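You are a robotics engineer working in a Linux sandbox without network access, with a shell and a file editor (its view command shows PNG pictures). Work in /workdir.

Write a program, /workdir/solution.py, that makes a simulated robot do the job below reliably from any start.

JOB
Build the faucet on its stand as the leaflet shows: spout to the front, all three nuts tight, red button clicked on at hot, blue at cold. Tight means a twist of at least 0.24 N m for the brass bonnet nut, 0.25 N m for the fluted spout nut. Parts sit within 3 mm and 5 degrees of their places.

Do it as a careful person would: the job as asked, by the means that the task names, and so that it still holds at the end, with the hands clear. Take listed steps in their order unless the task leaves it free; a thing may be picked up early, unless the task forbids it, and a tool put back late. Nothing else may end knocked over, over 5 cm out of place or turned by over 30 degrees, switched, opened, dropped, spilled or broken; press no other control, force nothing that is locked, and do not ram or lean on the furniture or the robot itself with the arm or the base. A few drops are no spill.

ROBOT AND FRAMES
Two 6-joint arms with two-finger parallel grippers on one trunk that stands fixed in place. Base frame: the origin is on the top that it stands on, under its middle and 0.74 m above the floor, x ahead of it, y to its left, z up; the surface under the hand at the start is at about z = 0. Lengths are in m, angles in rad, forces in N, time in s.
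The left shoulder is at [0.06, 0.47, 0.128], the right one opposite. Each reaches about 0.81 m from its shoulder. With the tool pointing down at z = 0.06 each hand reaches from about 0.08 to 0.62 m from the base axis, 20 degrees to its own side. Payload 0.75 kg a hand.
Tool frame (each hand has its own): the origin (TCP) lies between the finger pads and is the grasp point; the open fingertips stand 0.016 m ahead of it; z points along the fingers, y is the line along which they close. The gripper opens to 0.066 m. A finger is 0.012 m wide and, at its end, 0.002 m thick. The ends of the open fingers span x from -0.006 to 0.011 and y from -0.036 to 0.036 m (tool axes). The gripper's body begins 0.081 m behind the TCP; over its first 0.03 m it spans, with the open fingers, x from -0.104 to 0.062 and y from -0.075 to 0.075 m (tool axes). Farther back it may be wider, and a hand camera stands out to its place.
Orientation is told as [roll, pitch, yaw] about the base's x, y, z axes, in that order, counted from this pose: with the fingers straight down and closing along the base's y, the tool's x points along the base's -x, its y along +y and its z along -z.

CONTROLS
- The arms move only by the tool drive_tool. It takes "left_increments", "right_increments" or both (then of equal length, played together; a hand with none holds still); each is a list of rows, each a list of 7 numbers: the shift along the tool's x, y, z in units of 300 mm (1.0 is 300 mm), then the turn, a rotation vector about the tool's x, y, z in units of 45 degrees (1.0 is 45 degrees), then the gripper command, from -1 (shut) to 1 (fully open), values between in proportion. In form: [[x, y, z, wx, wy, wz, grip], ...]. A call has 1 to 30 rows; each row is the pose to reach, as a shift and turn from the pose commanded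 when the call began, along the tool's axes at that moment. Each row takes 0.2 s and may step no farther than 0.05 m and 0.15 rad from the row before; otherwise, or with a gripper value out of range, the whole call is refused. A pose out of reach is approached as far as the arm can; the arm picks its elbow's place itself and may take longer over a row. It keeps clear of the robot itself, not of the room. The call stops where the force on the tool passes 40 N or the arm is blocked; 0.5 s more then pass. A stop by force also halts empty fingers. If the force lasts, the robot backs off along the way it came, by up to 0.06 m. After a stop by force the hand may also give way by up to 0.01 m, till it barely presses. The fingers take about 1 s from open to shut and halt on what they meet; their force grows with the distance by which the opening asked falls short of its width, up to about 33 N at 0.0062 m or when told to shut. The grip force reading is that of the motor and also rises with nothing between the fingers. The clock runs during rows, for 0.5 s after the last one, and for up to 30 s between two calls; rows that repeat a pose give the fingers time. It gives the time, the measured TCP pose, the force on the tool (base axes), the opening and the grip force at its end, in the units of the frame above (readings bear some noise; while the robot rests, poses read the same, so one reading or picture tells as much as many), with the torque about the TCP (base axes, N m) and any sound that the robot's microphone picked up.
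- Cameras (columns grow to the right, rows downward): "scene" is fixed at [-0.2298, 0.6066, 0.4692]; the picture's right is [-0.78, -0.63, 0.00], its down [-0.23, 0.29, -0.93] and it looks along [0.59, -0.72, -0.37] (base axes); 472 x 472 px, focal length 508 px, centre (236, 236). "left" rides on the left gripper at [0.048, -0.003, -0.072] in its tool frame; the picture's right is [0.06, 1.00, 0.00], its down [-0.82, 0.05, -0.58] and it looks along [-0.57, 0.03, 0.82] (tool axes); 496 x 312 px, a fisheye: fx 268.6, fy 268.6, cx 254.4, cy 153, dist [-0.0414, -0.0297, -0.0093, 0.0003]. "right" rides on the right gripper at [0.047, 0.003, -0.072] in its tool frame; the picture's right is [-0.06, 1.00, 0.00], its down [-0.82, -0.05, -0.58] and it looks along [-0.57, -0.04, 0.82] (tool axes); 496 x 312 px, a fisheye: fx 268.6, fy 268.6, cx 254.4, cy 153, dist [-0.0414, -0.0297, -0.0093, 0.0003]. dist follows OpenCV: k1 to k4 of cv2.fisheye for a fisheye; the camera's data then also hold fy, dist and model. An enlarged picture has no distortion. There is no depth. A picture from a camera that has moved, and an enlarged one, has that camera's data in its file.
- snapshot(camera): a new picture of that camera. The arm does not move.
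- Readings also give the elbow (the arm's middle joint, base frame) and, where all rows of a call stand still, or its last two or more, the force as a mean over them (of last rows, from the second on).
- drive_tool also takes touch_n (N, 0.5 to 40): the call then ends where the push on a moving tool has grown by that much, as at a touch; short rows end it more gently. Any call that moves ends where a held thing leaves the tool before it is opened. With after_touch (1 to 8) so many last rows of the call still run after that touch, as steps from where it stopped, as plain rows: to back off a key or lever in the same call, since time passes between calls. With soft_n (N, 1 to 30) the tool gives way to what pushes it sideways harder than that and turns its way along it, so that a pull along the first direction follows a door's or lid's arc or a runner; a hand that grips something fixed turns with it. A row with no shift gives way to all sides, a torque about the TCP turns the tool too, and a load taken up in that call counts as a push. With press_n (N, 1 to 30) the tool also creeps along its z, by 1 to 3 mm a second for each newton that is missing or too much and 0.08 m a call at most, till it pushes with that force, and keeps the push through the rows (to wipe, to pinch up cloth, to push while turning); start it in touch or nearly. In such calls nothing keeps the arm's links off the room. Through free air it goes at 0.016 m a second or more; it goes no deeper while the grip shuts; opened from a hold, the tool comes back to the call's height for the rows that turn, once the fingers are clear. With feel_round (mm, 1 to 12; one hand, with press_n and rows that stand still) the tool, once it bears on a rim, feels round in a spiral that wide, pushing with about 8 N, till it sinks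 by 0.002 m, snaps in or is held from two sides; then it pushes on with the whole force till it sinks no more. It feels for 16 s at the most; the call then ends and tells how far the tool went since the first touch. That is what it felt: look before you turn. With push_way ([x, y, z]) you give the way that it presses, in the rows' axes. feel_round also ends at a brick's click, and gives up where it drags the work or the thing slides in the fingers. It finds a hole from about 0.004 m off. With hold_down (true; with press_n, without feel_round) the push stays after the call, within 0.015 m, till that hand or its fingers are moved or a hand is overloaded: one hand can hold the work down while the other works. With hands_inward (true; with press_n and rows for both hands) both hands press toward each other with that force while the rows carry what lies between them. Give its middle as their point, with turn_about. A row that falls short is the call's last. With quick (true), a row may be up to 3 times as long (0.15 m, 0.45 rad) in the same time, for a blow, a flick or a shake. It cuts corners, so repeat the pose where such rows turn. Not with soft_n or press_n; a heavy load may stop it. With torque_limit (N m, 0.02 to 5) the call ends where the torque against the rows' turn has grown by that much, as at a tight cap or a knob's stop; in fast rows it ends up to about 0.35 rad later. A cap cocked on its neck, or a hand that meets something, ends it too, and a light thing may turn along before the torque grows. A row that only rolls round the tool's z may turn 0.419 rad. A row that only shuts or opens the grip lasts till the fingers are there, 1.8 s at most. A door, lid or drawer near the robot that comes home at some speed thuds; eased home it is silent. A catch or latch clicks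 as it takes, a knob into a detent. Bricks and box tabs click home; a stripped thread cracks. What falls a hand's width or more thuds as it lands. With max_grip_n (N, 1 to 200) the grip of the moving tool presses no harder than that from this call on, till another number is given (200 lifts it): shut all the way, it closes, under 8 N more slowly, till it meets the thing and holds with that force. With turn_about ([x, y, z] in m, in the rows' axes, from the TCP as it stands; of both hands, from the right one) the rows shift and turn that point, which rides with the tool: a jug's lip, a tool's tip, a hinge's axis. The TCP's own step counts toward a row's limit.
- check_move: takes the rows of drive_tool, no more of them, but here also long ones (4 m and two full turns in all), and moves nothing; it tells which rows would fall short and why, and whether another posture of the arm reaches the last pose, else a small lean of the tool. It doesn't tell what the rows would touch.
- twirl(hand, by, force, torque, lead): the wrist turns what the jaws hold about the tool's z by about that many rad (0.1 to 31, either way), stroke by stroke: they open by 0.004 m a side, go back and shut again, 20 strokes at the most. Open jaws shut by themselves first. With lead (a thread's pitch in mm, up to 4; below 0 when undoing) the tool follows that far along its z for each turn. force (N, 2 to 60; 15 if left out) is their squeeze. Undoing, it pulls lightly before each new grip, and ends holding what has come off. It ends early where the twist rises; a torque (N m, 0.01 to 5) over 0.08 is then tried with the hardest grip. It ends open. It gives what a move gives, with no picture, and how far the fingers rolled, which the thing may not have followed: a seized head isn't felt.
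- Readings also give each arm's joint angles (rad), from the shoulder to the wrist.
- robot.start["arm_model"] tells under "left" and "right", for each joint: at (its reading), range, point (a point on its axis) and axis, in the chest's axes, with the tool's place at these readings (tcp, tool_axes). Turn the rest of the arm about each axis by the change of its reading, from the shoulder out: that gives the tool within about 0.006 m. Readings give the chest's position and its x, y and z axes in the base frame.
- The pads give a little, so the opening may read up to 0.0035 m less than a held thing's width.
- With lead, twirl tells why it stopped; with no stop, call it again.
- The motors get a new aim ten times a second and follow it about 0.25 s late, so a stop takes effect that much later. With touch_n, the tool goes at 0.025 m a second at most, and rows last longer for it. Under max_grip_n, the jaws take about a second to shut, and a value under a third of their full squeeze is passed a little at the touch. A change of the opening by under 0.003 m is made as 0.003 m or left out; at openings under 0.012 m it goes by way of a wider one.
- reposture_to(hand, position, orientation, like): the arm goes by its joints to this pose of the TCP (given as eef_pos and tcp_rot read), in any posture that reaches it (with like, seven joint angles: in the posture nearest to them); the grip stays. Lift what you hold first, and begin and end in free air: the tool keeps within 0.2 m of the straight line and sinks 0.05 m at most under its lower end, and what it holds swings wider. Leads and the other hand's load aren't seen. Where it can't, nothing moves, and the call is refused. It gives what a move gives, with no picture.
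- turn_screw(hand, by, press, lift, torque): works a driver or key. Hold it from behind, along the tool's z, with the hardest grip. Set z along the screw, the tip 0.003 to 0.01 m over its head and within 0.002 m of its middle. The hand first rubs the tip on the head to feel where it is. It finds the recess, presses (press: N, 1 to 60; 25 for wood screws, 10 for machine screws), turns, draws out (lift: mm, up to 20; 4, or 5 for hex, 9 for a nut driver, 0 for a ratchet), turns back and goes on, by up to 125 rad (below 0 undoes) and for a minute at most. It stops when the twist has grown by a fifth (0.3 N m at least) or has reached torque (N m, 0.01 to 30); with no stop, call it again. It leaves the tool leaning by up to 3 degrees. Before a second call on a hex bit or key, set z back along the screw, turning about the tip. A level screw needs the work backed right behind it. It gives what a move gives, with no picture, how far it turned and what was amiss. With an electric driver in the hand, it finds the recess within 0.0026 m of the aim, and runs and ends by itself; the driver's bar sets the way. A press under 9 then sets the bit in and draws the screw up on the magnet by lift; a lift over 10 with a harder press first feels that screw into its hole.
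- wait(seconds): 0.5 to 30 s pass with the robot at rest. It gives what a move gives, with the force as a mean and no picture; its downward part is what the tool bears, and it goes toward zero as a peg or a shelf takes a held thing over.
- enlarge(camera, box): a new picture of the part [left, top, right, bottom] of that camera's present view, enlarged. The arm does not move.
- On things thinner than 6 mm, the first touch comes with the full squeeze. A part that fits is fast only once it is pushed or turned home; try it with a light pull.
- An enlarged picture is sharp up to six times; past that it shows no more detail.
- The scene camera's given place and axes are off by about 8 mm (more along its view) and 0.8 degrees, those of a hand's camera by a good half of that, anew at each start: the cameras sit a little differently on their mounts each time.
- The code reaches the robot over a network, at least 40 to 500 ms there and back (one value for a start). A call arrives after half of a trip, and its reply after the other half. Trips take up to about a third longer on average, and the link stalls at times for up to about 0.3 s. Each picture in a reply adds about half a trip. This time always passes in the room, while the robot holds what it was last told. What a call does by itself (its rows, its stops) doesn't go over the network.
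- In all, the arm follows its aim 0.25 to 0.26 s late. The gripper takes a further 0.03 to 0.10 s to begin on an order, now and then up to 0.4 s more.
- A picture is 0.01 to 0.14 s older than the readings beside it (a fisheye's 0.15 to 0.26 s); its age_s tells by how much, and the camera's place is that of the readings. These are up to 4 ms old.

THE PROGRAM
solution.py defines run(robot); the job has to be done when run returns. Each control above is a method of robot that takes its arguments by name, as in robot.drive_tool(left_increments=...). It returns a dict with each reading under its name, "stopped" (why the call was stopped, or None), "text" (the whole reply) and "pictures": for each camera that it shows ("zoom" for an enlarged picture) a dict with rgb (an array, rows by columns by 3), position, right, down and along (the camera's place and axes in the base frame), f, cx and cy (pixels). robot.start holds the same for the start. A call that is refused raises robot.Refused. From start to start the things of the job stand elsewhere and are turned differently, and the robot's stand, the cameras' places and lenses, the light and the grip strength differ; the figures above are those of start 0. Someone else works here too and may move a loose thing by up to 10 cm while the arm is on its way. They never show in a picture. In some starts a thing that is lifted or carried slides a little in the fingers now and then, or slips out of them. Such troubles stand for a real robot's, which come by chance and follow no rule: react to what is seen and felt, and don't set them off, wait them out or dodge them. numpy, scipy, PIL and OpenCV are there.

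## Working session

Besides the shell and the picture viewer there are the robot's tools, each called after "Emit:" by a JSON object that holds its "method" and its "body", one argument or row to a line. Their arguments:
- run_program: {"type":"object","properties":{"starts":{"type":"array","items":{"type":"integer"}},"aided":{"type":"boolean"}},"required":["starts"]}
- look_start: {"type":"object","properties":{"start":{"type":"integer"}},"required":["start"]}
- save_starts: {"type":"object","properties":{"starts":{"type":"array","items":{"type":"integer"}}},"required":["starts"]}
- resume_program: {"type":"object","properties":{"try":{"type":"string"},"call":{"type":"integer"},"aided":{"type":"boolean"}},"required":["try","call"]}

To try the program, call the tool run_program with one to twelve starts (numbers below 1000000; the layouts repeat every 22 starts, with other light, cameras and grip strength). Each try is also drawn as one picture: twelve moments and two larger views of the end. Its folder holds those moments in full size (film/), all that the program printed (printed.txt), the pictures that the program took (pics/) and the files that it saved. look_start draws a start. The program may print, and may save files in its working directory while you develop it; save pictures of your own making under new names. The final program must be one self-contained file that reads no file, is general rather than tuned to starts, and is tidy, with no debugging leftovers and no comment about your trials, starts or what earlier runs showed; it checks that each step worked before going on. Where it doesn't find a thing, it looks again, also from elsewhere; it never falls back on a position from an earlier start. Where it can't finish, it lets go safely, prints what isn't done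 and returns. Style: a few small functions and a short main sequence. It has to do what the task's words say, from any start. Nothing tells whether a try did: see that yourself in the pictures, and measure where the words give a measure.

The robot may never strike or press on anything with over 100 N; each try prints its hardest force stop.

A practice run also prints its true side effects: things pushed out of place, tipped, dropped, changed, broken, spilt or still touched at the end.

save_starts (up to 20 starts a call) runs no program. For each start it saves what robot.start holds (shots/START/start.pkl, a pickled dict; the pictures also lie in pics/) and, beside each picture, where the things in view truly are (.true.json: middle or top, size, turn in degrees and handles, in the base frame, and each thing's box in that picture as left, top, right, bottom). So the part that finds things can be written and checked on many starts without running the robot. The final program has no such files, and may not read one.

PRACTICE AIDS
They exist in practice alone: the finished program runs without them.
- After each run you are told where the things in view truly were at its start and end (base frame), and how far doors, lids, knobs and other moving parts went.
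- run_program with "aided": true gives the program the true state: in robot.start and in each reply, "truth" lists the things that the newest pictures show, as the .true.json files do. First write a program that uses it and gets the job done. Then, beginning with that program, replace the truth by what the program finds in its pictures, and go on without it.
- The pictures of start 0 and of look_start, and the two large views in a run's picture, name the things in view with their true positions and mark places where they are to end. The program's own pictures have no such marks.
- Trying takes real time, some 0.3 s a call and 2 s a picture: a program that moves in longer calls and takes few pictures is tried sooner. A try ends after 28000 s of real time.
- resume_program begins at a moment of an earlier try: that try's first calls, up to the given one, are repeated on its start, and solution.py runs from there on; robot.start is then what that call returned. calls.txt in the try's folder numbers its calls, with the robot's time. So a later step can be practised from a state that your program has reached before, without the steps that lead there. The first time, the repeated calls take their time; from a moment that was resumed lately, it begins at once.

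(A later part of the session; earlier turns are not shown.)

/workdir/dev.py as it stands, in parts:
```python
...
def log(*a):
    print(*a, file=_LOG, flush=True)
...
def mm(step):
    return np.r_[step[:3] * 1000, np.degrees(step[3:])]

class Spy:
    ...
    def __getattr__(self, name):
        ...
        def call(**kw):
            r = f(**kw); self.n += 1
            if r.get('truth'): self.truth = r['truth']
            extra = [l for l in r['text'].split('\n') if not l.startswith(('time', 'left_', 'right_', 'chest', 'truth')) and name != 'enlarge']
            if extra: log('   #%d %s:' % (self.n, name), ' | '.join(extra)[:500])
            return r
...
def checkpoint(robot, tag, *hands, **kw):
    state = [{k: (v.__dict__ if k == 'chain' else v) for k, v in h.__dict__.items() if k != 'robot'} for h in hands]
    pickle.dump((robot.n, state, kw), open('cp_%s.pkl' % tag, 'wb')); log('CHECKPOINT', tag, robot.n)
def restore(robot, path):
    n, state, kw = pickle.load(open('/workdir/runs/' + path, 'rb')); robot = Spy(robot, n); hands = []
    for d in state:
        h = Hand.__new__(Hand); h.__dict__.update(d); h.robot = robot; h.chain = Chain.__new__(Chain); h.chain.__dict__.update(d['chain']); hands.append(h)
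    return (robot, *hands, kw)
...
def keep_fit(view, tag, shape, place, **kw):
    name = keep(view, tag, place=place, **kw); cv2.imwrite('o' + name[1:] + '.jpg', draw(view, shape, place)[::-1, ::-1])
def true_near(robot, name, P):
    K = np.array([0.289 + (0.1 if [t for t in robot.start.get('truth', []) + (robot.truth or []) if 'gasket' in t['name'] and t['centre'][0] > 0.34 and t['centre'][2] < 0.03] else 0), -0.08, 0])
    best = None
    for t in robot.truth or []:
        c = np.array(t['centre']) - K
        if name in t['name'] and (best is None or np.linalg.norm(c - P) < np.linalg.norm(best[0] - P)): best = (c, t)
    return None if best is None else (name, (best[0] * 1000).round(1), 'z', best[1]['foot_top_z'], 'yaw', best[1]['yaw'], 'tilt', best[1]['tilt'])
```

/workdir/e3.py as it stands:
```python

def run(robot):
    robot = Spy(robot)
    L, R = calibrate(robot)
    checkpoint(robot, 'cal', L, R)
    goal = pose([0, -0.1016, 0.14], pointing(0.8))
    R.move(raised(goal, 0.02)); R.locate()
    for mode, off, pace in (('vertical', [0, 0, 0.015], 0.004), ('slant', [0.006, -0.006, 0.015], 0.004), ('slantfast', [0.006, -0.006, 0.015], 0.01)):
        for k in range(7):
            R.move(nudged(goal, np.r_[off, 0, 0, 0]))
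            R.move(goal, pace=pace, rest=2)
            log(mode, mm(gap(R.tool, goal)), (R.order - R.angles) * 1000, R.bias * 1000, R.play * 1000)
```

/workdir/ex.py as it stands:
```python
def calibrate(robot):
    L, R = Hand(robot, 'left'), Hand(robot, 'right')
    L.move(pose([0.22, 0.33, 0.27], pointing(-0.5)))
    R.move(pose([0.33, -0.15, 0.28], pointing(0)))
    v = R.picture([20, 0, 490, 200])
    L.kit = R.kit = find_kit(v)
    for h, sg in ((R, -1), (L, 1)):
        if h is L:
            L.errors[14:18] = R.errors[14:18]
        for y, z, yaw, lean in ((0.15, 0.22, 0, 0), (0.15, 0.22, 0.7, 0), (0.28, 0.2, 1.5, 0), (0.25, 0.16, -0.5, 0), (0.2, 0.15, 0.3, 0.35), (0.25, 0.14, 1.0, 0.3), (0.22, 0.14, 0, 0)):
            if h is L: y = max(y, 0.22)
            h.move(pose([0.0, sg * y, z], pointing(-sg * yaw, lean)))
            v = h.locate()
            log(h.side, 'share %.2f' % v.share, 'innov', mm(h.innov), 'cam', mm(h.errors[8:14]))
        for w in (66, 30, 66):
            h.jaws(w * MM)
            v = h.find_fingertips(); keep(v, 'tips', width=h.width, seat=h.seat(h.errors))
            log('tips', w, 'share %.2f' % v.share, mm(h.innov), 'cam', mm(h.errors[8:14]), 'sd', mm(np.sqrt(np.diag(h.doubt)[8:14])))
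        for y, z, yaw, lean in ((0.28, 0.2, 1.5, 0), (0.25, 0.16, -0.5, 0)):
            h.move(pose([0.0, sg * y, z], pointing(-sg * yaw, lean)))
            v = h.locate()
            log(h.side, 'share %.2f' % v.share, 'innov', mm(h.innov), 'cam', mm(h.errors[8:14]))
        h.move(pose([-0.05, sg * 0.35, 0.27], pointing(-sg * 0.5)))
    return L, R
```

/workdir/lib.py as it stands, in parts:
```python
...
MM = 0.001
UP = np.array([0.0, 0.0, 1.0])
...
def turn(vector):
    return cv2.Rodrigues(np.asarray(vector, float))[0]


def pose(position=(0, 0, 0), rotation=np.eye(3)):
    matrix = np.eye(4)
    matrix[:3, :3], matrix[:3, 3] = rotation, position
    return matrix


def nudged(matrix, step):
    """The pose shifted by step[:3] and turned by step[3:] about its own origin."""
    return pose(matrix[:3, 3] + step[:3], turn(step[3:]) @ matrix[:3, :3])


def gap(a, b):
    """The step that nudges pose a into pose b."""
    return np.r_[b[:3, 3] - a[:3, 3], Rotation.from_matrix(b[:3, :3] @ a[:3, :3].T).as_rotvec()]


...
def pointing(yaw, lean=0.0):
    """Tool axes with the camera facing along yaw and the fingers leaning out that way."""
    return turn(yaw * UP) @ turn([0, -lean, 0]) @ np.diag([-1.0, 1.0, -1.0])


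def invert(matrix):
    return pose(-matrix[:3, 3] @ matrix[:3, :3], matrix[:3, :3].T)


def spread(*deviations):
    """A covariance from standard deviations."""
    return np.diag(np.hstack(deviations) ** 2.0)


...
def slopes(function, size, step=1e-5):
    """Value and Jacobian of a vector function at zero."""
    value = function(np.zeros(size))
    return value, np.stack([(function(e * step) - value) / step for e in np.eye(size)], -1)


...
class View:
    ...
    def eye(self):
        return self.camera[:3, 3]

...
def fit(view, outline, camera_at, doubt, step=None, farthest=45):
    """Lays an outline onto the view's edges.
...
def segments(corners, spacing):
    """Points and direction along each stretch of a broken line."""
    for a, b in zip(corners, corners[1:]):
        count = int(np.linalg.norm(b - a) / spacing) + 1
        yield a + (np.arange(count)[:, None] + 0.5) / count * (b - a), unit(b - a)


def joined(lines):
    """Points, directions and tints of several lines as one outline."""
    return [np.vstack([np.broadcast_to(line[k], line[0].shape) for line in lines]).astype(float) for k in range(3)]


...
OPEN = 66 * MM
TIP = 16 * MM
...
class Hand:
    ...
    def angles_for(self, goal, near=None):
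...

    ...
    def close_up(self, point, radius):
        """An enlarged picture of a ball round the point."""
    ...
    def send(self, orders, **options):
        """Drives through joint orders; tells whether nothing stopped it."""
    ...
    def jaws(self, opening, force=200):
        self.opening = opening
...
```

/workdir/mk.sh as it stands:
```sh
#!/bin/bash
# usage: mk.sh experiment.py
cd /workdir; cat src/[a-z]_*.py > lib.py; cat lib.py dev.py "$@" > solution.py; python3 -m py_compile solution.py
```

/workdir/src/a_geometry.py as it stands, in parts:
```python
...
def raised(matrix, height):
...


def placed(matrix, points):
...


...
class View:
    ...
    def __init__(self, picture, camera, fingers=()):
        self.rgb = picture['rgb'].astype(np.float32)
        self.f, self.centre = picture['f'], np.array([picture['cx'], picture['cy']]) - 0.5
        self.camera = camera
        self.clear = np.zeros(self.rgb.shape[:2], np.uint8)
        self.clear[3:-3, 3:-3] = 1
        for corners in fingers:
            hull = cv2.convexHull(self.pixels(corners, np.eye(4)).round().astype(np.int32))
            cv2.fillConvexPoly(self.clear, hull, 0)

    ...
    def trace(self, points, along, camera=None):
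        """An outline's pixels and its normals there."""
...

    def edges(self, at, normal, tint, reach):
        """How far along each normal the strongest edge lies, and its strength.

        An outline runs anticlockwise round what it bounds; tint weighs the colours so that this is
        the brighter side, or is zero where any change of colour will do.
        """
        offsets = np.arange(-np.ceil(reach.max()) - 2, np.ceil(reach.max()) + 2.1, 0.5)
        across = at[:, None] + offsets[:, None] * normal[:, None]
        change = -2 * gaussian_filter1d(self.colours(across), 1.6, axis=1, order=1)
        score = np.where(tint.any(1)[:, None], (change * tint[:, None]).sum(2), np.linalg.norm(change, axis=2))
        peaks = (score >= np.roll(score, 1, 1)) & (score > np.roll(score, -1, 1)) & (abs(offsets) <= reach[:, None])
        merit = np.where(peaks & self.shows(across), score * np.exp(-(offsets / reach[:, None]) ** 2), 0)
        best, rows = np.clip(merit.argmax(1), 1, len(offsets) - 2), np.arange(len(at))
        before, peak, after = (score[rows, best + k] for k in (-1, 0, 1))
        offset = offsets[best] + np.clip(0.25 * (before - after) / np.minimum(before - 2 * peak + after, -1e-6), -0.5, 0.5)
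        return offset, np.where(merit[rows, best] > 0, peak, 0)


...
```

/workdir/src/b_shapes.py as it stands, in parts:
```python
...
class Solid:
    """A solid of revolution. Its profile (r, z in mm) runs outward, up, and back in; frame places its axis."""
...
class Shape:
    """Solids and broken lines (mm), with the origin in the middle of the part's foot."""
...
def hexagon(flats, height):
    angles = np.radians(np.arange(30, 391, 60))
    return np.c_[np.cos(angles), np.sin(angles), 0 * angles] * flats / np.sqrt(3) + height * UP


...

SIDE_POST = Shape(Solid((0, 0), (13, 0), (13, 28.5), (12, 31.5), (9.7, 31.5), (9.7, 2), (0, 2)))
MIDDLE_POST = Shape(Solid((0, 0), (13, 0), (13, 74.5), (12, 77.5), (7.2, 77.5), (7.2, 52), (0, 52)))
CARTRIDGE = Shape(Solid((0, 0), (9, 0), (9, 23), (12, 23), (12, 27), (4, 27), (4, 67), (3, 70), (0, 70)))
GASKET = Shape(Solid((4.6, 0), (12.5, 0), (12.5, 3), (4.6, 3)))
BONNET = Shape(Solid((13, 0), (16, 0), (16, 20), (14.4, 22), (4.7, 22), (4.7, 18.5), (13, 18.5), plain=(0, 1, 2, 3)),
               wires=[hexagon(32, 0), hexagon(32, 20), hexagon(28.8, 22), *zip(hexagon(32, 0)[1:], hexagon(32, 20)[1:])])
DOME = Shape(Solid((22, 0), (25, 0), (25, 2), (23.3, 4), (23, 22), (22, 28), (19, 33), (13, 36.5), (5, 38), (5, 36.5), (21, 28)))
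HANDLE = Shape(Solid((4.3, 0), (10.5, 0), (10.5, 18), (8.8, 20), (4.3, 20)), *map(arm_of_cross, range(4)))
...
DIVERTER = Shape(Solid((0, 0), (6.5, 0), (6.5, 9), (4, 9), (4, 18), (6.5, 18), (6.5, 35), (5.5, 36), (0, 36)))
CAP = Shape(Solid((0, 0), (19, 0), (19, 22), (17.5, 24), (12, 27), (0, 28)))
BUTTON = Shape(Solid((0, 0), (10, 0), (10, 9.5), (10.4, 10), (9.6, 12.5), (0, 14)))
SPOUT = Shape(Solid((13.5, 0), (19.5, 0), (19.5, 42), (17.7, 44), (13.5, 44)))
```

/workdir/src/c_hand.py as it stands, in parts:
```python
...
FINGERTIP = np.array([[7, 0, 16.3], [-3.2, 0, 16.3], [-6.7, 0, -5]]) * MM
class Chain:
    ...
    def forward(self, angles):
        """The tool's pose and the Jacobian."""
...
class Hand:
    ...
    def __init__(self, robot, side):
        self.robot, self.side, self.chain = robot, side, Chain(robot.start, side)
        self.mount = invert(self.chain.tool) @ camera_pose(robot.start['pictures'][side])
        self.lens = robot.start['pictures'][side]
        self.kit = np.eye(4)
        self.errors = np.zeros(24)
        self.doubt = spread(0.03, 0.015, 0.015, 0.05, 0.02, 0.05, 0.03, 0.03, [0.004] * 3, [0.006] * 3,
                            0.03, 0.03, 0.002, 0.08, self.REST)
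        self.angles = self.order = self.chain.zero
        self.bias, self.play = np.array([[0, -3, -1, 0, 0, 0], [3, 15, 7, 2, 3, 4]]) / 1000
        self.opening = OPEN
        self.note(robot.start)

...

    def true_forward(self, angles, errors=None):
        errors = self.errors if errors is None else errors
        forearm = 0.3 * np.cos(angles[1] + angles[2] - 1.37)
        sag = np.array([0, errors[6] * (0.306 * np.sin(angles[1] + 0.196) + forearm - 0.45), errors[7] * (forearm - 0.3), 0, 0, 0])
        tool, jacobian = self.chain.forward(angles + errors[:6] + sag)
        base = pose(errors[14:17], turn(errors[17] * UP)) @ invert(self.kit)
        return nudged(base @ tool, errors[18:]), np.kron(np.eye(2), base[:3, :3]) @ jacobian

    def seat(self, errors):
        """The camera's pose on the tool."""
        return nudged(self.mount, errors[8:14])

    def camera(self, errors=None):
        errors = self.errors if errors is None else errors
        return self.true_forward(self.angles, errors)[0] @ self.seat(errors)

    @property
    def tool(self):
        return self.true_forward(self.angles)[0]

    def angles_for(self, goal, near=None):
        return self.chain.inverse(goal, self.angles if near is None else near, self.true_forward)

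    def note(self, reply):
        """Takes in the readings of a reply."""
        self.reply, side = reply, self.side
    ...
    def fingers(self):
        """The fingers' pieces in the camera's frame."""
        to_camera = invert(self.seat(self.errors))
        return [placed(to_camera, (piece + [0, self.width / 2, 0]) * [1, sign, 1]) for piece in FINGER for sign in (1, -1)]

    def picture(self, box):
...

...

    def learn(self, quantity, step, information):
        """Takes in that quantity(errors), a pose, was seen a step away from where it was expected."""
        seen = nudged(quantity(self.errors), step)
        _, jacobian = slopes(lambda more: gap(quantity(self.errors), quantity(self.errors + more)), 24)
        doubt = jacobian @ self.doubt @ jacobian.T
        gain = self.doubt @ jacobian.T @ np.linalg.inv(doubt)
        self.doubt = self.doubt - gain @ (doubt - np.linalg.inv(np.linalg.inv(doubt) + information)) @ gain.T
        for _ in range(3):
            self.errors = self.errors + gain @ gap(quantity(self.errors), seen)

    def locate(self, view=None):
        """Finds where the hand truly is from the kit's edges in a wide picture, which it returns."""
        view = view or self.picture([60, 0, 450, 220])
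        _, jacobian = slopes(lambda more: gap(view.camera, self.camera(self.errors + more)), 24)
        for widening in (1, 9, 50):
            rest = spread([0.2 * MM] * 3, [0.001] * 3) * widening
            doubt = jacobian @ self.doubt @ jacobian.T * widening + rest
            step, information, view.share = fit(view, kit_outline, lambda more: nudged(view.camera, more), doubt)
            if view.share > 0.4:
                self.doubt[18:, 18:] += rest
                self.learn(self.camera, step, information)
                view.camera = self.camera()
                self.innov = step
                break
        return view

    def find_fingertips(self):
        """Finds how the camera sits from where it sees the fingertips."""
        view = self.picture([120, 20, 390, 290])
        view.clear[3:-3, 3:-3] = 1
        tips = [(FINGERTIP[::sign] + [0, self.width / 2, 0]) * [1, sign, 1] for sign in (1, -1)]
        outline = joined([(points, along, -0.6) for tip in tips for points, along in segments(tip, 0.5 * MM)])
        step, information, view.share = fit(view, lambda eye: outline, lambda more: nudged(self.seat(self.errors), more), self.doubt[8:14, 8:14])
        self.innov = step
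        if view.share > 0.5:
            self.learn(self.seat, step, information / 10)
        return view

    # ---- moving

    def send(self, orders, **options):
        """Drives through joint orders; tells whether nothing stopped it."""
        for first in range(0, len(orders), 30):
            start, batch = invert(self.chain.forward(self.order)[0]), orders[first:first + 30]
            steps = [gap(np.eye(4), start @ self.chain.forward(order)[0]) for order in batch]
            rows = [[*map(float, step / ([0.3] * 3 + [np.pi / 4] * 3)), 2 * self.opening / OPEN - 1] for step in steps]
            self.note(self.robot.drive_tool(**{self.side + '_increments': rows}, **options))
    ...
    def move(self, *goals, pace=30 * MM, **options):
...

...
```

```bash
cd /workdir; python3 - <<'EOF'
s=open('src/c_hand.py').read()
a=s.index("    def true_forward("); b=s.index("    @property\n    def tool")
s=s[:a]+'''    def camera(self, errors=None, angles=None):
        errors, angles = self.errors if errors is None else errors, self.angles if angles is None else angles
        forearm = 0.3 * np.cos(angles[1] + angles[2] - 1.37)
        sag = np.array([0, errors[6] * (0.306 * np.sin(angles[1] + 0.196) + forearm - 0.45), errors[7] * (forearm - 0.3), 0, 0, 0])
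        tool = pose(errors[14:17], turn(errors[17] * UP)) @ invert(self.kit) @ self.chain.forward(angles + errors[:6] + sag)[0]
        return nudged(tool, errors[18:]) @ nudged(self.mount, errors[8:14])

    def true_forward(self, angles):
        axes = turn(self.errors[17] * UP) @ self.kit[:3, :3].T
        return self.camera(angles=angles) @ invert(self.seat), np.kron(np.eye(2), axes) @ self.chain.forward(angles)[1]

'''+s[b:]
s=s.replace("invert(self.seat(self.errors))","invert(self.seat)")
s=s.replace("        self.mount = invert","        self.seat = self.mount = invert")
a=s.index("    def learn("); b=s.index("    # ---- moving")
s=s[:a]+'''    def locate(self, view=None):
        """Finds where the hand truly is from the kit's edges in a wide picture, which it returns."""
        view = view or self.picture([60, 0, 450, 220])
        _, jacobian = slopes(lambda more: gap(view.camera, self.camera(self.errors + more)), 24)
        for widening in (1, 9, 50):
            rest = spread([0.2 * MM] * 3, [0.001] * 3) * widening
            doubt = jacobian @ self.doubt @ jacobian.T * widening + rest
            step, information, view.share = fit(view, kit_outline, lambda more: nudged(view.camera, more), doubt)
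            if view.share > 0.4:
                break
        else:
            return view
        self.doubt[18:, 18:] += rest
        doubt = jacobian @ self.doubt @ jacobian.T
        gain = self.doubt @ jacobian.T @ np.linalg.inv(doubt)
        self.doubt = self.doubt - gain @ (doubt - np.linalg.inv(np.linalg.inv(doubt) + information)) @ gain.T
        view.camera, self.innov = nudged(view.camera, step), step
        for _ in range(3):
            self.errors = self.errors + gain @ gap(self.camera(), view.camera)
        return view

    def find_fingertips(self):
        """Finds how the camera sits from where it sees the open fingertips; tells whether it saw them well."""
        view, guess = self.picture([120, 20, 390, 290]), nudged(self.mount, self.errors[8:14])
        view.clear[3:-3, 3:-3] = 1
        tips = [(FINGERTIP[::sign] + [0, self.width / 2, 0]) * [1, sign, 1] for sign in (1, -1)]
        outline = joined([(points, along, -0.6) for tip in tips for points, along in segments(tip, 0.5 * MM)])
        step, _, view.share = fit(view, lambda eye: outline, lambda more: nudged(guess, more), spread([2.5 * MM] * 3, 0.001, 0.001, 0.007))
        self.innov = step
        if view.share > 0.75:
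            self.seat = nudged(guess, step)
        return view

'''+s[b:]
open('src/c_hand.py','w').write(s)
s=open('ex.py').read()
s=s[:s.index("        for w in (66")]+'''        for y, z, yaw, lean in ((0.28, 0.14, 0.5, 0), (0.25, 0.16, -0.5, 0)):
            h.move(pose([0.0, sg * y, z], pointing(-sg * yaw, lean)))
            v = h.find_fingertips()
            log('tips share %.2f' % v.share, mm(h.innov), 'seat', mm(gap(h.mount, h.seat)))
        h.move(pose([-0.05, sg * 0.35, 0.27], pointing(-sg * 0.5)))
    return L, R
'''
open('ex.py','w').write(s)
s=open('dev.py').read()
s=s.replace("'chest', 'truth')","'chest', 'truth', 'left joints allow', 'right joints allow')")
open('dev.py','w').write(s)
EOF
./mk.sh ex.py e3.py
```

```text
(no output)
```

Emit:
{"method": "run_program", "body": {
  "starts": [0,2],
  "aided": true
}}

```text
start 0: the program ran to its end; ended at 123 s after 85 calls; force stops 0; side effects: none; picture: runs/011_start0/film.png
truly, at the start (base frame, m): chrome deck plate middle [0.409, -0.08, 0.019], turned -90.0 degrees; valve cartridge middle [0.246, 0.115, 0.047], turned -90.0 degrees; fiber gasket middle [0.246, 0.172, 0.022], turned -90.0 degrees; chrome dome middle [0.316, 0.128, 0.031], turned -90.0 degrees; cross handle middle [0.329, 0.218, 0.022], turned -90.0 degrees; spout seal ring middle [0.44, -0.325, 0.022], turned -90.0 degrees; valve cartridge middle [0.246, -0.275, 0.047], turned -90.0 degrees; fiber gasket middle [0.246, -0.332, 0.022], turned -90.0 degrees; chrome dome middle [0.316, -0.288, 0.031], turned -90.0 degrees; cross handle middle [0.329, -0.378, 0.022], turned -90.0 degrees; spout seal ring middle [0.44, -0.395, 0.022], turned -90.0 degrees; swing spout middle [0.439, 0.169, 0.045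], turned -180.0 degrees; spray diverter middle [0.384, -0.33, 0.03], turned -90.0 degrees; brass bonnet nut middle [0.252, 0.246, 0.023], turned -22.0 degrees; red index button middle [0.382, 0.185, 0.019], turned -90.0 degrees; brass bonnet nut middle [0.252, -0.395, 0.023], turned -90.0 degrees
truly, at the end (base frame, m): chrome deck plate middle [0.409, -0.08, 0.019], turned -90.0 degrees; valve cartridge middle [0.246, 0.115, 0.047], turned -90.0 degrees; fiber gasket middle [0.246, 0.172, 0.022], turned -90.0 degrees; chrome dome middle [0.316, 0.128, 0.031], turned -90.0 degrees; cross handle middle [0.329, 0.218, 0.022], turned -90.0 degrees; spout seal ring middle [0.44, -0.325, 0.022], turned -90.0 degrees; valve cartridge middle [0.246, -0.275, 0.047], turned -90.0 degrees; fiber gasket middle [0.246, -0.332, 0.022], turned -90.0 degrees; chrome dome middle [0.316, -0.288, 0.031], turned -90.0 degrees; cross handle middle [0.329, -0.378, 0.022], turned -90.0 degrees; spout seal ring middle [0.44, -0.395, 0.022], turned -90.0 degrees; swing spout middle [0.439, 0.169, 0.045], turned -180.0 degrees; spray diverter middle [0.384, -0.33, 0.03], turned -90.0 degrees; brass bonnet nut middle [0.252, 0.246, 0.023], turned -22.0 degrees; red index button middle [0.382, 0.185, 0.019], turned -90.0 degrees; brass bonnet nut middle [0.252, -0.395, 0.023], turned -90.0 degrees

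start 2: the program ran to its end; ended at 142 s after 85 calls; force stops 0; side effects: none; picture: runs/011_start2/film.png
truly, at the start (base frame, m): chrome deck plate middle [0.509, -0.08, 0.019], turned -90.0 degrees; valve cartridge middle [0.346, 0.115, 0.047], turned -90.0 degrees; fiber gasket middle [0.346, 0.172, 0.022], turned -90.0 degrees; chrome dome middle [0.416, 0.128, 0.031], turned -90.0 degrees; cross handle middle [0.277, 0.137, 0.01], turned 45.0 degrees; spout seal ring middle [0.54, -0.325, 0.022], turned -90.0 degrees; valve cartridge middle [0.346, -0.275, 0.047], turned -90.0 degrees; fiber gasket middle [0.346, -0.332, 0.022], turned -90.0 degrees; chrome dome middle [0.416, -0.288, 0.031], turned -90.0 degrees; cross handle middle [0.435, -0.404, 0.022], turned 153.0 degrees; spout seal ring middle [0.54, -0.395, 0.022], turned -90.0 degrees; swing spout middle [0.539, 0.169, 0.045], turned -180.0 degrees; spray diverter middle [0.581, -0.4, 0.018], turned 70.0 degrees; brass bonnet nut middle [0.348, 0.242, 0.023], turned 44.0 degrees; red index button middle [0.482, 0.185, 0.019], turned -90.0 degrees; brass bonnet nut middle [0.352, -0.395, 0.023], turned -90.0 degrees
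truly, at the end (base frame, m): chrome deck plate middle [0.509, -0.08, 0.019], turned -90.0 degrees; valve cartridge middle [0.346, 0.115, 0.047], turned -90.0 degrees; fiber gasket middle [0.346, 0.172, 0.022], turned -90.0 degrees; chrome dome middle [0.416, 0.128, 0.031], turned -90.0 degrees; cross handle middle [0.277, 0.137, 0.01], turned 45.0 degrees; spout seal ring middle [0.54, -0.325, 0.022], turned -90.0 degrees; valve cartridge middle [0.346, -0.275, 0.047], turned -90.0 degrees; fiber gasket middle [0.346, -0.332, 0.022], turned -90.0 degrees; chrome dome middle [0.416, -0.288, 0.031], turned -90.0 degrees; cross handle middle [0.435, -0.404, 0.022], turned 153.0 degrees; spout seal ring middle [0.54, -0.395, 0.022], turned -90.0 degrees; swing spout middle [0.539, 0.169, 0.045], turned -180.0 degrees; spray diverter middle [0.581, -0.4, 0.018], turned 70.0 degrees; brass bonnet nut middle [0.348, 0.242, 0.023], turned 44.0 degrees; red index button middle [0.482, 0.185, 0.019], turned -90.0 degrees; brass bonnet nut middle [0.352, -0.395, 0.023], turned -90.0 degrees
```

```bash
cd /workdir; for s in 0 2; do grep -v '^right share\|^left share' runs/011_start$s/dev.log | sed 's/  */ /g' | cut -c1-210; done
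```

```text
tips share 0.95 [-2.07 1.7 -0.13 -0.03 0.02 0.5 ] seat [ 5.87 1.31 -0.41 0.4 -0.24 0.55]
tips share 0.79 [-2. 1.65 -0.15 -0.02 0. 0.45] seat [ 5.94 1.27 -0.43 0.41 -0.26 0.5 ]
tips share 1.00 [-1.95 0.92 -1.69 0.05 0. -0.55] seat [ 2.32 -1.33 -9.94 -0.24 -0. -0.55]
tips share 0.99 [-1.93 0.91 -1.73 0.05 0. -0.56] seat [ 2.34 -1.34 -9.98 -0.24 -0. -0.56]
CHECKPOINT cal 41
vertical [ 0.1 0.17 0.57 0.47 0.18 -0.28] [-6.24 12.33 5.65 2.25 -4.75 -2.29] [-1.93 2.41 -2.3 -6.53 -0.58 0.72] [ 2.88 10.87 7.48 1. 3.06 1.65]
vertical [-2.07 0.81 -1.27 0.13 0.4 0.07] [-2.28 10.42 7.88 1.7 -5.11 -2.03] [-1.93 -2.85 -1.53 -2.91 -1.13 0.72] [ 2.88 12.45 8.25 2.08 3.4 1.65]
vertical [-0.3 0.41 -1.17 0.06 0.32 0.12] [-0.5 11.97 6.18 4.47 -4.01 -5.95] [-1.93 -2.35 -2.41 -2.91 0.32 0.72] [ 2.88 13.23 8.55 2.08 4.06 1.65]
vertical [-0.02 0.79 0.12 0.07 0.32 0.12] [-0.71 12.53 2.87 4.53 -1.29 -6.08] [-1.93 -4.83 -2.67 -2.91 0.33 0.72] [ 2.88 13.98 7.21 2.08 2.93 1.65]
vertical [ 0.17 0.56 -1.16 -0.23 0.25 -0.17] [ 0.88 14.45 1.24 0.31 -0.45 1.66] [-1.93 -3.26 -3.52 -2.91 0.19 0.72] [ 2.88 15.44 6.21 2.08 1.85 1.65]
vertical [-0.71 0.73 -0.21 0.05 0.11 0.34] [-3.13 13.19 3.37 1.25 -2.76 -5.81] [-1.93 -2.75 -2.04 -2.91 -1.44 0.72] [ 2.88 15.6 5.6 2.08 1.34 1.65]
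vertical [-0.94 0.15 -0.57 -0.01 0.39 0.24] [-5.43 13.46 3.91 4.74 -0.11 -7.26] [-1.93 -3.54 -1.28 -2.91 -0.17 0.72] [ 2.88 16.37 5.29 2.08 1. 1.65]
slant [-0.55 -0.15 -0.43 0.29 0.21 0.17] [-1.47 9.26 9.62 5.32 -7.19 -5.62] [-3.28 -6.59 2.79 -2.91 -4.23 -4.18] [ 2.6 16.62 5.34 2.08 1.59 1.02]
slant [-0.65 0.22 -0.3 -0. 0.22 0.12] [ 0.43 12.37 5.95 2. -2.51 -4.36] [-1.78 -4.26 -0. -2.91 -1.03 -3.93] [ 2.18 16.25 6.08 2.08 2.05 1. ]
slant [-0.26 0.72 -0.13 0.24 0.16 -0.06] [-0.98 13.59 4.81 4.14 -4.15 -5.12] [-2.96 -2.3 -1.8 -2.91 -0.66 -5.87] [ 2.28 15.77 6.61 2.08 2.78 1.2 ]
slant [-0.96 0.6 -0.15 0.28 0.12 -0.06] [-0.66 12.53 5.53 4.03 -6.31 -4.65] [-3.42 -1.9 -3.43 -2.91 -1.35 -6.01] [ 2.58 15.08 7.95 2.08 3.67 1.3 ]
slant [-1.08 -0.28 -0.2 0.16 0.4 0.07] [-2.78 10.8 9.42 6.66 -6.29 -9.59] [-4.31 -4.1 1.4 -2.91 -4.07 -8.06] [ 2.24 15.36 7.2 2.08 2.56 1. ]
slant [-0.98 1.5 0.09 0.23 0.32 -0.16] [-1.88 13.44 4.01 6.3 -3.12 -6.66] [-4.82 -2.76 -2.58 -2.91 -0.02 -9.05] [ 2.64 15.53 7.56 2.08 3.47 1.8 ]
slant [-0.6 0.51 0. 0.14 0.39 -0.28] [-2.95 14.16 3.55 6.47 -2.37 -2.69] [-4.34 -2.17 -2.82 -2.91 -0.82 -4.22] [ 1.99 15.81 7.05 2.08 2.45 1.16]
slantfast [-0.67 0.87 0.54 0.21 0.03 0.06] [ 0.22 13.16 4.1 1.99 -4.27 -1.12] [-1.99 -1.67 -2.71 -2.91 -1.26 -1.95] [ 1.71 15.27 6.93 2.08 2.64 1. ]
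slantfast [-0.4 -0.2 -0.21 0.08 0.31 0.06] [-3. 12.89 4.38 4.58 -1.69 -6.2 ] [-3.73 -2.93 -2.82 -2.91 0.55 -4.88] [ 1.54 15.73 7.07 2.08 2.74 1. ]
slantfast [-0.68 1.08 0.08 0.16 0.23 0.06] [-1.93 13.6 2.83 4.35 -2.19 -5.72] [-3.87 -3.11 -2.9 -2.91 -0.23 -5.73] [ 1.75 16.21 6.46 2.08 2.26 1. ]
slantfast [-1.67 0.55 -0.03 0.08 0.14 0.06] [ 0.63 10.87 6.85 2.16 -3.64 -3.49] [-2.72 -4.85 -0.13 -2.91 -1.72 -5.07] [ 2.3 16.27 6.26 2.08 1.86 1.17]
slantfast [-0.29 0.07 -0.05 0.18 0.07 0.05] [-1.5 9.95 7.76 2.13 -4.52 -6.43] [-3.52 -5.64 0.4 -2.91 -0.95 -6.3 ] [ 2.3 16.08 6.68 2.08 2.77 1. ]
slantfast [-0.39 1.16 0.15 0.24 0.07 -0.29] [-0.15 10.46 5.68 2.89 -5.39 -0.48] [-2.73 -5.97 -0.64 -2.91 -1.5 -3.87] [ 2.3 16.3 6.68 2.08 3.2 1.72]
slantfast [-0.4 0.27 0.27 0.08 0.14 -0.17] [-0.06 11.59 4.68 2.15 -2.56 0.17] [-1.97 -4.07 -1.82 -2.91 0.38 -2.3 ] [ 1.99 15.7 6.79 2.08 3.38 1.81]
tips share 0.88 [-1.46 -1.28 -0.2 -0.01 -0.03 0.05] seat [-5.42 -1.92 -1.09 0.17 -0.34 0.06]
tips share 0.95 [-1.46 -1.27 -0.22 -0.02 -0.02 0.07] seat [-5.43 -1.91 -1.1 0.17 -0.34 0.08]
tips share 0.36 [ 2.43 -2.89 -5.32 0.03 -0.02 -0.02] seat [ 0. 0. 0. 0. 0. -0.]
tips share 1.00 [-1.29 -0.53 0.45 0.02 -0.03 -0.21] seat [-5.91 0.31 9.27 0.07 0.11 -0.18]
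CHECKPOINT cal 41
vertical [-0.09 -0.93 -0.26 0.21 0.24 -0.06] [-1.9 7.7 11.34 3.9 -6.57 -3.9 ] [ 3.01 -6.16 1.32 -3.08 -1.09 1.81] [ 1. 15.51 8.84 1.43 5.11 1.82]
vertical [ 0.62 -0.74 0.33 0.25 0.04 -0.07] [ -1.84 -30.16 15.4 2.07 -11.26 -3.44] [ 3.01 -11.35 7.17 -3.08 -6.22 1.81] [ 1. 17.07 7.62 1.43 4.25 1.82]
vertical [ 0.13 0.15 -0.86 0.16 0.12 -0.12] [ 0.49 5.41 14.49 1.89 -12.79 -0.04] [ 3.01 -13.23 5.41 -3.08 -6.95 1.81] [ 1. 17.63 8.58 1.43 4.87 1.82]
vertical [-0.27 0.06 0.06 0.08 0.28 -0.17] [ 0.57 5.67 10.45 2.71 -6.75 0.74] [ 3.01 -12.59 2.26 -3.08 -3.01 1.81] [ 1. 17.82 8.91 1.43 4.98 1.82]
vertical [-0.47 -0.25 -1.54 0.08 0.28 -0.06] [ 0.35 6.35 13.87 2.7 -10.6 -1.38] [ 3.01 -12.03 2.79 -3.08 -4.91 1.81] [ 1. 17.99 9.82 1.43 5. 1.82]
vertical [-0.06 -0.14 0.58 0.12 0.4 -0.05] [-0.98 7.68 9.47 4.73 -3.01 -3.33] [ 3.01 -12.03 2.48 -3.08 -1.2 1.81] [ 1. 17.99 8.57 1.43 4.13 1.82]
vertical [ 0.04 0.04 -0.75 0.28 0.08 -0.01] [ -0.09 5.14 13.96 3.06 -10.7 -2.81] [ 3.01 -12.44 3.14 -3.08 -4.05 1.81] [ 1. 17.87 9.5 1.43 4.84 1.82]
slant [-0.75 1.52 -0.83 -0.09 0.28 -0. ] [ 4.56 10.62 6.56 0.5 -3.78 4.65] [ 1.21 -9.84 -1.01 -3.08 -0.84 1.06] [ 2.38 18.65 9.28 1.43 4.48 2.76]
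slant [-0.35 0.52 0.73 0.28 -0.16 -0.07] [ 3.12 5. 13.5 0.22 -11.72 4.78] [ 0. -9.84 3.52 -3.08 -5.6 1.1 ] [ 2.92 18.65 8.87 1.43 4.46 3.18]
slant [ 0.15 0.24 0.66 0.32 0.12 -0.06] [ 0.48 6.24 12.5 3.61 -10.73 2.76] [ -1.26 -12.14 4.43 -3.08 -6.21 1.17] [ 2.58 19.33 8.36 1.43 4.39 2.43]
slant [-0.85 0.31 -0.06 0.16 -0.04 0.16] [ 3.24 4.19 16.74 -0.43 -13.08 1.56] [ 0.49 -12.14 5.74 -3.08 -5.97 0.15] [ 2.38 19.33 9.37 1.43 5.69 2.13]
slant [-0.25 0.73 2.45 0.28 0. -0.12] [ 1.79 4.7 9.74 1.83 -8.39 1.02] [ -0.97 -11.72 1.95 -3.08 -4.83 -2.75] [ 2.79 19.21 9.25 1.43 4.89 3.36]
slant [-0.45 0.92 -0.25 0.07 0.04 -0.24] [ 3.41 7.75 11.22 -0.17 -9.43 7.62] [ -0.16 -12.66 2.47 -3.08 -3.82 2.24] [ 3.02 19.49 8.93 1.43 5.39 3.49]
slant [-0.55 -0.37 0.18 0.16 0.28 0.17] [ 0.28 5.73 12.32 3.86 -8.08 -1.03] [ -1.76 -13.21 2.8 -3.08 -3.91 -1.58] [ 2.83 19.33 9.15 1.43 4.81 2.75]
slantfast [-0.85 -0.07 0.18 0.12 0.24 -0. ] [ 0.22 4.94 13.72 2.8 -6.45 -0.36] [ -2.2 -13.21 4.24 -3.08 -2.36 -2.24] [ 2.71 19.33 9.07 1.43 4.73 2.45]
slantfast [-0.04 0.53 0.58 0.07 0.21 -0.11] [ 0.6 8.01 9.75 1.77 -3.89 2.65] [ -1.54 -13.21 3.56 -3.08 -2.13 0.54] [ 2.34 19.33 7.85 1.43 3.4 1.85]
slantfast [-1.14 0.91 -0.64 0.24 0.05 -0.07] [ 2.92 4.26 15.7 2.02 -10.44 5.65] [ -0.03 -13.21 5.11 -3.08 -4.3 3.21] [ 2.38 19.33 8.87 1.43 4.31 1.69]
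slantfast [-0.94 1.31 0.48 0.03 0.25 0.06] [ 3.92 7.15 10.52 1.7 -4.33 5.35] [ 0.2 -14.78 4.61 -3.08 -3.24 3.39] [ 2.96 19.8 7.59 1.43 2.99 1.78]
slantfast [-0.54 0.41 -0.03 -0.01 0.12 0.05] [ 3.49 5.71 12.38 -0.26 -5.57 4.22] [ -0.17 -14.78 5.7 -3.08 -4.02 2.29] [ 3.35 19.8 6.99 1.43 2.2 2.03]
slantfast [-0.03 0.72 -1.32 0.28 0.16 0.05] [ 1.16 6.66 13.48 4.01 -11.13 0.25] [ -1.89 -13.95 4.93 -3.08 -6.56 -0.6 ] [ 3.48 20.04 7.83 1.43 2.89 1.95]
slantfast [-0.34 0.81 -0.42 0.08 0.2 0.05] [ 2.48 8.53 8.22 1.78 -5.05 0.38] [ -0.97 -12.73 0.47 -3.08 -1.7 -0.84] [ 3.32 20.41 8.52 1.43 3.89 1.65]
```

```bash
cd /workdir; python3 - <<'EOF'
s=open('src/a_geometry.py').read()
s=s.replace('''    def edges(self, at''','''    def grain(self, blur):
        """How clearly an edge runs through each pixel, as a vector at twice its normal's angle."""
        if blur not in self.grains:
            smooth = cv2.GaussianBlur(self.rgb, None, 0.7)
            dx, dy = (cv2.Sobel(smooth, -1, *order, scale=1 / 8) for order in ((1, 0), (0, 1)))
            grain = np.dstack([(dx * dx - dy * dy).sum(2), 2 * (dx * dy).sum(2)]) * self.clear[..., None]
            grain /= (dx * dx + dy * dy).sum(2, keepdims=True) + 40
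            self.grains[blur] = cv2.GaussianBlur(grain, None, blur)
        return self.grains[blur]

    def agreement(self, points, along, shifts, blur):
        """For each shift of an outline, how well it runs along the picture's edges (up to 1)."""
        _, normal = self.trace(points + shifts.mean(0), along)
        pixels = self.pixels(points + shifts[:, None]).astype(np.float32)
        grain = cv2.remap(self.grain(blur), pixels, None, cv2.INTER_LINEAR)
        return np.einsum('snk,nk->s', grain, np.c_[normal[:, 0] ** 2 - normal[:, 1] ** 2, 2 * normal.prod(1)]) / len(points)

    def edges(self, at''')
s=s.replace("        self.camera = camera\n        self.clear","        self.camera, self.grains = camera, {}\n        self.clear")
open('src/a_geometry.py','w').write(s)
s=open('src/b_shapes.py').read()
s=s.replace("np.arange(30, 391, 60)","np.arange(0, 361, 60)")
s=s.replace("SIDE_POST =",'''def stadium(length, width, height):
    angles = np.radians(np.r_[0:181:15, 180:361:15, 0])
    ends = np.r_[[1] * 13, [-1] * 13, 1] * (length - width) / 2
    return np.c_[width / 2 * np.cos(angles), ends + width / 2 * np.sin(angles), 0 * angles + height]


PLATE = Shape(*(Solid((13.7, 11.5), (20, 11.5), (20, 14), (13.7, 14), frame=pose((0, y * 0.1016, 0)), plain=(1, 2)) for y in (-1, 0, 1)))
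SIDE_POST =''')
s=s.replace("(13, 74.5), (12, 77.5), (7.2, 77.5), (7.2, 52)","(13, 73.7), (12, 76.7), (7.4, 76.7), (7.4, 52)")
s=s.replace("(12.5, 3), (4.6, 3)","(12.5, 2.5), (4.6, 2.5)")
s=s.replace("(22, 0), (25, 0), (25, 2), (23.3, 4), (23, 22), (22, 28), (19, 33), (13, 36.5), (5, 38), (5, 36.5), (21, 28)","(21, 0), (25.3, 0), (25.3, 2), (24, 4), (23.6, 24), (22.5, 30), (19.5, 35), (13, 37.5), (5, 38), (5, 36.5), (13, 35), (20, 28)")
s=s.replace("(10, 9.5), (10.4, 10), (9.6, 12.5), (0, 14)","(10, 8.5), (10.4, 9), (9.6, 11.7), (0, 13.5)")
s=s.replace("(19.5, 42), (17.7, 44), (13.5, 44)","(19.5, 40), (17.7, 42), (13.5, 42)")
s=s.replace("(19, 0), (19, 22)","(19.5, 0), (19.5, 22)")
open('src/b_shapes.py','w').write(s)
EOF
cat >> ex.py <<'EOF'

def lattice(reach, step, *axes):
    ticks = np.arange(-round(reach / step), round(reach / step) + 1) * step
    return np.stack(np.meshgrid(*[ticks] * len(axes)), -1).reshape(-1, len(axes)) @ np.array(axes, float)

def snap(view, shape, place, shifts, doubt):
    pts, along, _ = shape.outline(placed(invert(place), view.eye))
    pts, along = placed(place, pts), along @ place[:3, :3].T
    px = view.f * np.linalg.norm(shifts[1] - shifts[0]) / np.linalg.norm(place[:3, 3] - view.eye)
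    score = view.agreement(pts, along, shifts, max(0.5, round(px) / 2))
    start = np.r_[shifts[score.argmax()], 0, 0, 0]
    step, info, share = fit(view, shape.outline, lambda s: invert(nudged(place, s)) @ view.camera, doubt, start, farthest=2 * px + 2)
    return nudged(place, step), share, score.max()

def approach(h, goal, within=0.5 * MM, tries=4, lift=8 * MM):
    aim = goal.copy()
    for k in range(tries):
        h.move(*([raised(aim, lift)] if k else []), aim, pace=8 * MM, rest=2)
        miss = gap(h.tool, goal)
        if np.hypot(*miss[:2]) < within: break
        aim = nudged(aim, miss * 0.5)
    log('  approach', k + 1, mm(miss))
    return aim

def pick(h, tag, shape, place, width, low, yaw, lean=0, force=200, radius=0.03, x=2 * MM, spare=14 * MM):
    """low: height of the fingertips above the part's foot"""
    rot = pointing(yaw, lean)
    top = max(s.profile[:, 1].max() for s in shape.solids[:1])
    def grasp(place): return pose(place[:3, 3] + UP * (low + 5 * MM * np.sin(abs(lean))) - rot @ [x, 0, TIP], rot)
    hover = raised(grasp(place), top - low + 0.012)
    h.opening = OPEN
    h.move(pose([*h.tool[:2, 3], 0.17], h.tool[:3, :3]), pose([*hover[:2, 3], 0.17], rot), hover, rest=2)
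    h.locate()
    v = h.close_up(place[:3, 3] + UP * top / 2, radius)
    p2, share, score = snap(v, shape, place, lattice(4 * MM, 0.5 * MM, [1, 0, 0], [0, 1, 0]), spread(4 * MM, 4 * MM, 0.3 * MM, 0.002, 0.002, 0.002))
    keep_fit(v, tag + '_pre', shape, p2)
    log(tag, 'at', p2[:3, 3] * 1000, 'share %.2f score %.2f' % (share, score))
    h.opening = min(OPEN, width + spare)
    goal = grasp(p2)
    h.move(raised(goal, top - low + 0.004))
    h.move(goal, pace=8 * MM, rest=2)
    log('  grasp miss', mm(gap(h.tool, goal)))
    before = h.tool
    h.jaws(0, force); h.send([h.order] * 3)
    log('  shut: width', h.width, 'grip', h.reply[h.side + '_grasp_force'], 'moved', mm(gap(before, h.tool)))
    grip = invert(h.tool) @ p2
    log('  grip', grip[:3, 3] * 1000); grip[1, 3] = 0
    h.move(raised(h.tool, 0.02), pace=5 * MM)
    h.move(raised(h.tool, 0.03), rest=2)
    return in_hand(h, tag, shape, grip, radius)

def in_hand(h, tag, shape, grip, radius=0.03, reach=3 * MM):
    top = max(s.profile[:, 1].max() for s in shape.solids[:1])
    v = h.close_up(placed(h.tool @ grip, UP * top * 0.7), radius)
    v.camera = h.seat
    g2, share, score = snap(v, shape, grip, lattice(reach, 0.4 * MM, [1, 0, 0], [0, 0, 1]), spread(2 * MM, 0.4 * MM, 2 * MM, 0.005, 0.03, 0.005))
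    keep_fit(v, tag + '_held', shape, g2, width=h.width)
    log('  held', mm(gap(grip, g2)), 'share %.2f score %.2f' % (share, score), 'width', h.width)
    return g2

def over(h, tag, shape, grip, seat, entry, yaw, radius=0.03, off=(0, 0), high=0.16):
    """Brings the part's foot to 3 mm above the entry height."""
    g0 = h.tool @ grip
    rot = turn((yaw - np.arctan2(-h.tool[1, 0], -h.tool[0, 0])) * UP) @ g0[:3, :3]
    rot = turn(np.arctan2(rot[1, 0], rot[0, 0]) * UP)
    tgt = lambda z: pose([seat[0] + off[0], seat[1] + off[1], z], rot) @ invert(grip)
    h.move(raised(h.tool, high - 0.025 - g0[2, 3]), tgt(max(high - 0.025, entry + 0.012)), tgt(entry + 0.012), rest=2)
    h.locate()
    grip = in_hand(h, tag, shape, grip, radius, 1.2 * MM)
    aim = approach(h, tgt(entry + 0.003))
    return grip, aim

def lower(h, grip, aim, z_to, step=4 * MM, tag=''):
    """Steps down to the part height z_to, logging how the part follows."""
    z0 = (aim @ grip)[2, 3]
    base = h.order.copy(); a0 = h.angles_for(aim); lead = None
    for z in [*np.arange(z0 - step, z_to, -step), z_to]:
        a = h.angles_for(raised(aim, z - z0))
        if lead is None: lead = np.where(abs(a - a0) > 1.5e-3 * step / (4 * MM), h.bias + np.sign(a - a0) * h.play, base - a0)
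        ok = h.send([(h.order + a + lead) / 2, a + lead])
        p = h.tool @ grip
        log('  %s aim z %.1f part' % (tag, z * 1000), p[:3, 3] * 1000, 'tilt', np.degrees(p[:2, 2]), 'F', h.force, 'w', h.width, '' if ok else h.reply['stopped'])
        if not ok: break

def let_go(h, tag, shape, grip, opening, name=None):
    p = h.tool @ grip
    h.move(h.tool, free=False) if False else None
    h.order_back = None
    h.send([h.angles + h.bias + np.clip(h.order - h.angles - h.bias, -h.play, h.play)] * 2)
    h.jaws(opening)
    h.move(raised(h.tool, 0.015), pace=5 * MM); h.opening = OPEN
    h.move(raised(h.tool, 0.035), rest=2)
    h.locate()
    top = max(s.profile[:, 1].max() for s in shape.solids[:1])
    v = h.close_up(p[:3, 3] + UP * top / 2, 0.04)
    p2, share, score = snap(v, shape, p, lattice(3 * MM, 0.75 * MM, [1, 0, 0], [0, 1, 0], [0, 0, 1]), spread(2 * MM, 2 * MM, 3 * MM, 0.02, 0.02, 0.02))
    keep_fit(v, tag + '_set', shape, p2)
    log(tag, 'set', p2[:3, 3] * 1000, 'share %.2f' % share, true_near(h.robot, name or tag, p[:3, 3]))
P = lambda x, y, z, yaw=0: pose(np.array([x, y, z]) * MM, turn(yaw * UP))
EOF
cat > e4.py <<'EOF'

def run(robot):
    robot, L, R, _ = restore(robot, '011_start0/cp_cal.pkl')
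    g = pick(R, 'plate', PLATE, P(120, 0, 12), 56 * MM, 1.5 * MM, np.pi / 2, 0.1, radius=0.04)
    g, aim = over(R, 'plate', PLATE, g, (0, 0), 0.108, np.pi / 2, radius=0.04)
    checkpoint(robot, 'plate_over', L, R, g=g, aim=aim)
    lower(R, g, aim, 0.036, 5 * MM)
    let_go(R, 'plate', PLATE, g, OPEN)
    checkpoint(robot, 'plate', L, R)
    g = pick(R, 'cartridge', CARTRIDGE, P(-43, -195, 12), 24 * MM, 20 * MM, 0.0, radius=0.045)
    g, aim = over(R, 'cartridge', CARTRIDGE, g, (0, -0.1016), 0.074, 0.8, radius=0.04, high=0.13)
    checkpoint(robot, 'cart_over', L, R, g=g, aim=aim)
    lower(R, g, aim, 0.036)
    let_go(R, 'cartridge', CARTRIDGE, g, 36 * MM)
    checkpoint(robot, 'cart', L, R)
EOF
./mk.sh ex.py e4.py
```

```text
(no output)
```

Emit:
{"method": "resume_program", "body": {
  "try": "011_start0",
  "call": 41,
  "aided": true
}}

```text
start 0: the program ran to its end; ended at 143 s after 69 calls; force stops 0; side effects: none; picture: runs/012_start0/film.png
truly, at the start (base frame, m): chrome deck plate middle [0.409, -0.08, 0.019], turned -90.0 degrees; valve cartridge middle [0.246, 0.115, 0.047], turned -90.0 degrees; fiber gasket middle [0.246, 0.172, 0.022], turned -90.0 degrees; chrome dome middle [0.316, 0.128, 0.031], turned -90.0 degrees; cross handle middle [0.329, 0.218, 0.022], turned -90.0 degrees; spout seal ring middle [0.44, -0.325, 0.022], turned -90.0 degrees; valve cartridge middle [0.246, -0.275, 0.047], turned -90.0 degrees; fiber gasket middle [0.246, -0.332, 0.022], turned -90.0 degrees; chrome dome middle [0.316, -0.288, 0.031], turned -90.0 degrees; cross handle middle [0.329, -0.378, 0.022], turned -90.0 degrees; spout seal ring middle [0.44, -0.395, 0.022], turned -90.0 degrees; swing spout middle [0.439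, 0.169, 0.045], turned -180.0 degrees; spray diverter middle [0.384, -0.33, 0.03], turned -90.0 degrees; brass bonnet nut middle [0.252, 0.246, 0.023], turned -22.0 degrees; red index button middle [0.382, 0.185, 0.019], turned -90.0 degrees; brass bonnet nut middle [0.252, -0.395, 0.023], turned -90.0 degrees
truly, at the end (base frame, m): chrome deck plate middle [0.288, -0.079, 0.049], turned -90.0 degrees; valve cartridge middle [0.246, 0.115, 0.047], turned -90.0 degrees; fiber gasket middle [0.246, 0.172, 0.022], turned -90.0 degrees; chrome dome middle [0.316, 0.128, 0.031], turned -90.0 degrees; cross handle middle [0.329, 0.218, 0.022], turned -90.0 degrees; spout seal ring middle [0.44, -0.325, 0.022], turned -90.0 degrees; valve cartridge middle [0.292, -0.178, 0.098], turned -44.0 degrees; fiber gasket middle [0.246, -0.332, 0.022], turned -90.0 degrees; chrome dome middle [0.316, -0.288, 0.031], turned -90.0 degrees; cross handle middle [0.329, -0.378, 0.022], turned -90.0 degrees; spout seal ring middle [0.44, -0.395, 0.022], turned -90.0 degrees; swing spout middle [0.439, 0.169, 0.045], turned -180.0 degrees; spray diverter middle [0.384, -0.33, 0.03], turned -90.0 degrees; brass bonnet nut middle [0.252, 0.246, 0.023], turned -22.0 degrees; red index button middle [0.382, 0.185, 0.019], turned -90.0 degrees; brass bonnet nut middle [0.252, -0.395, 0.023], turned -90.0 degrees
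```

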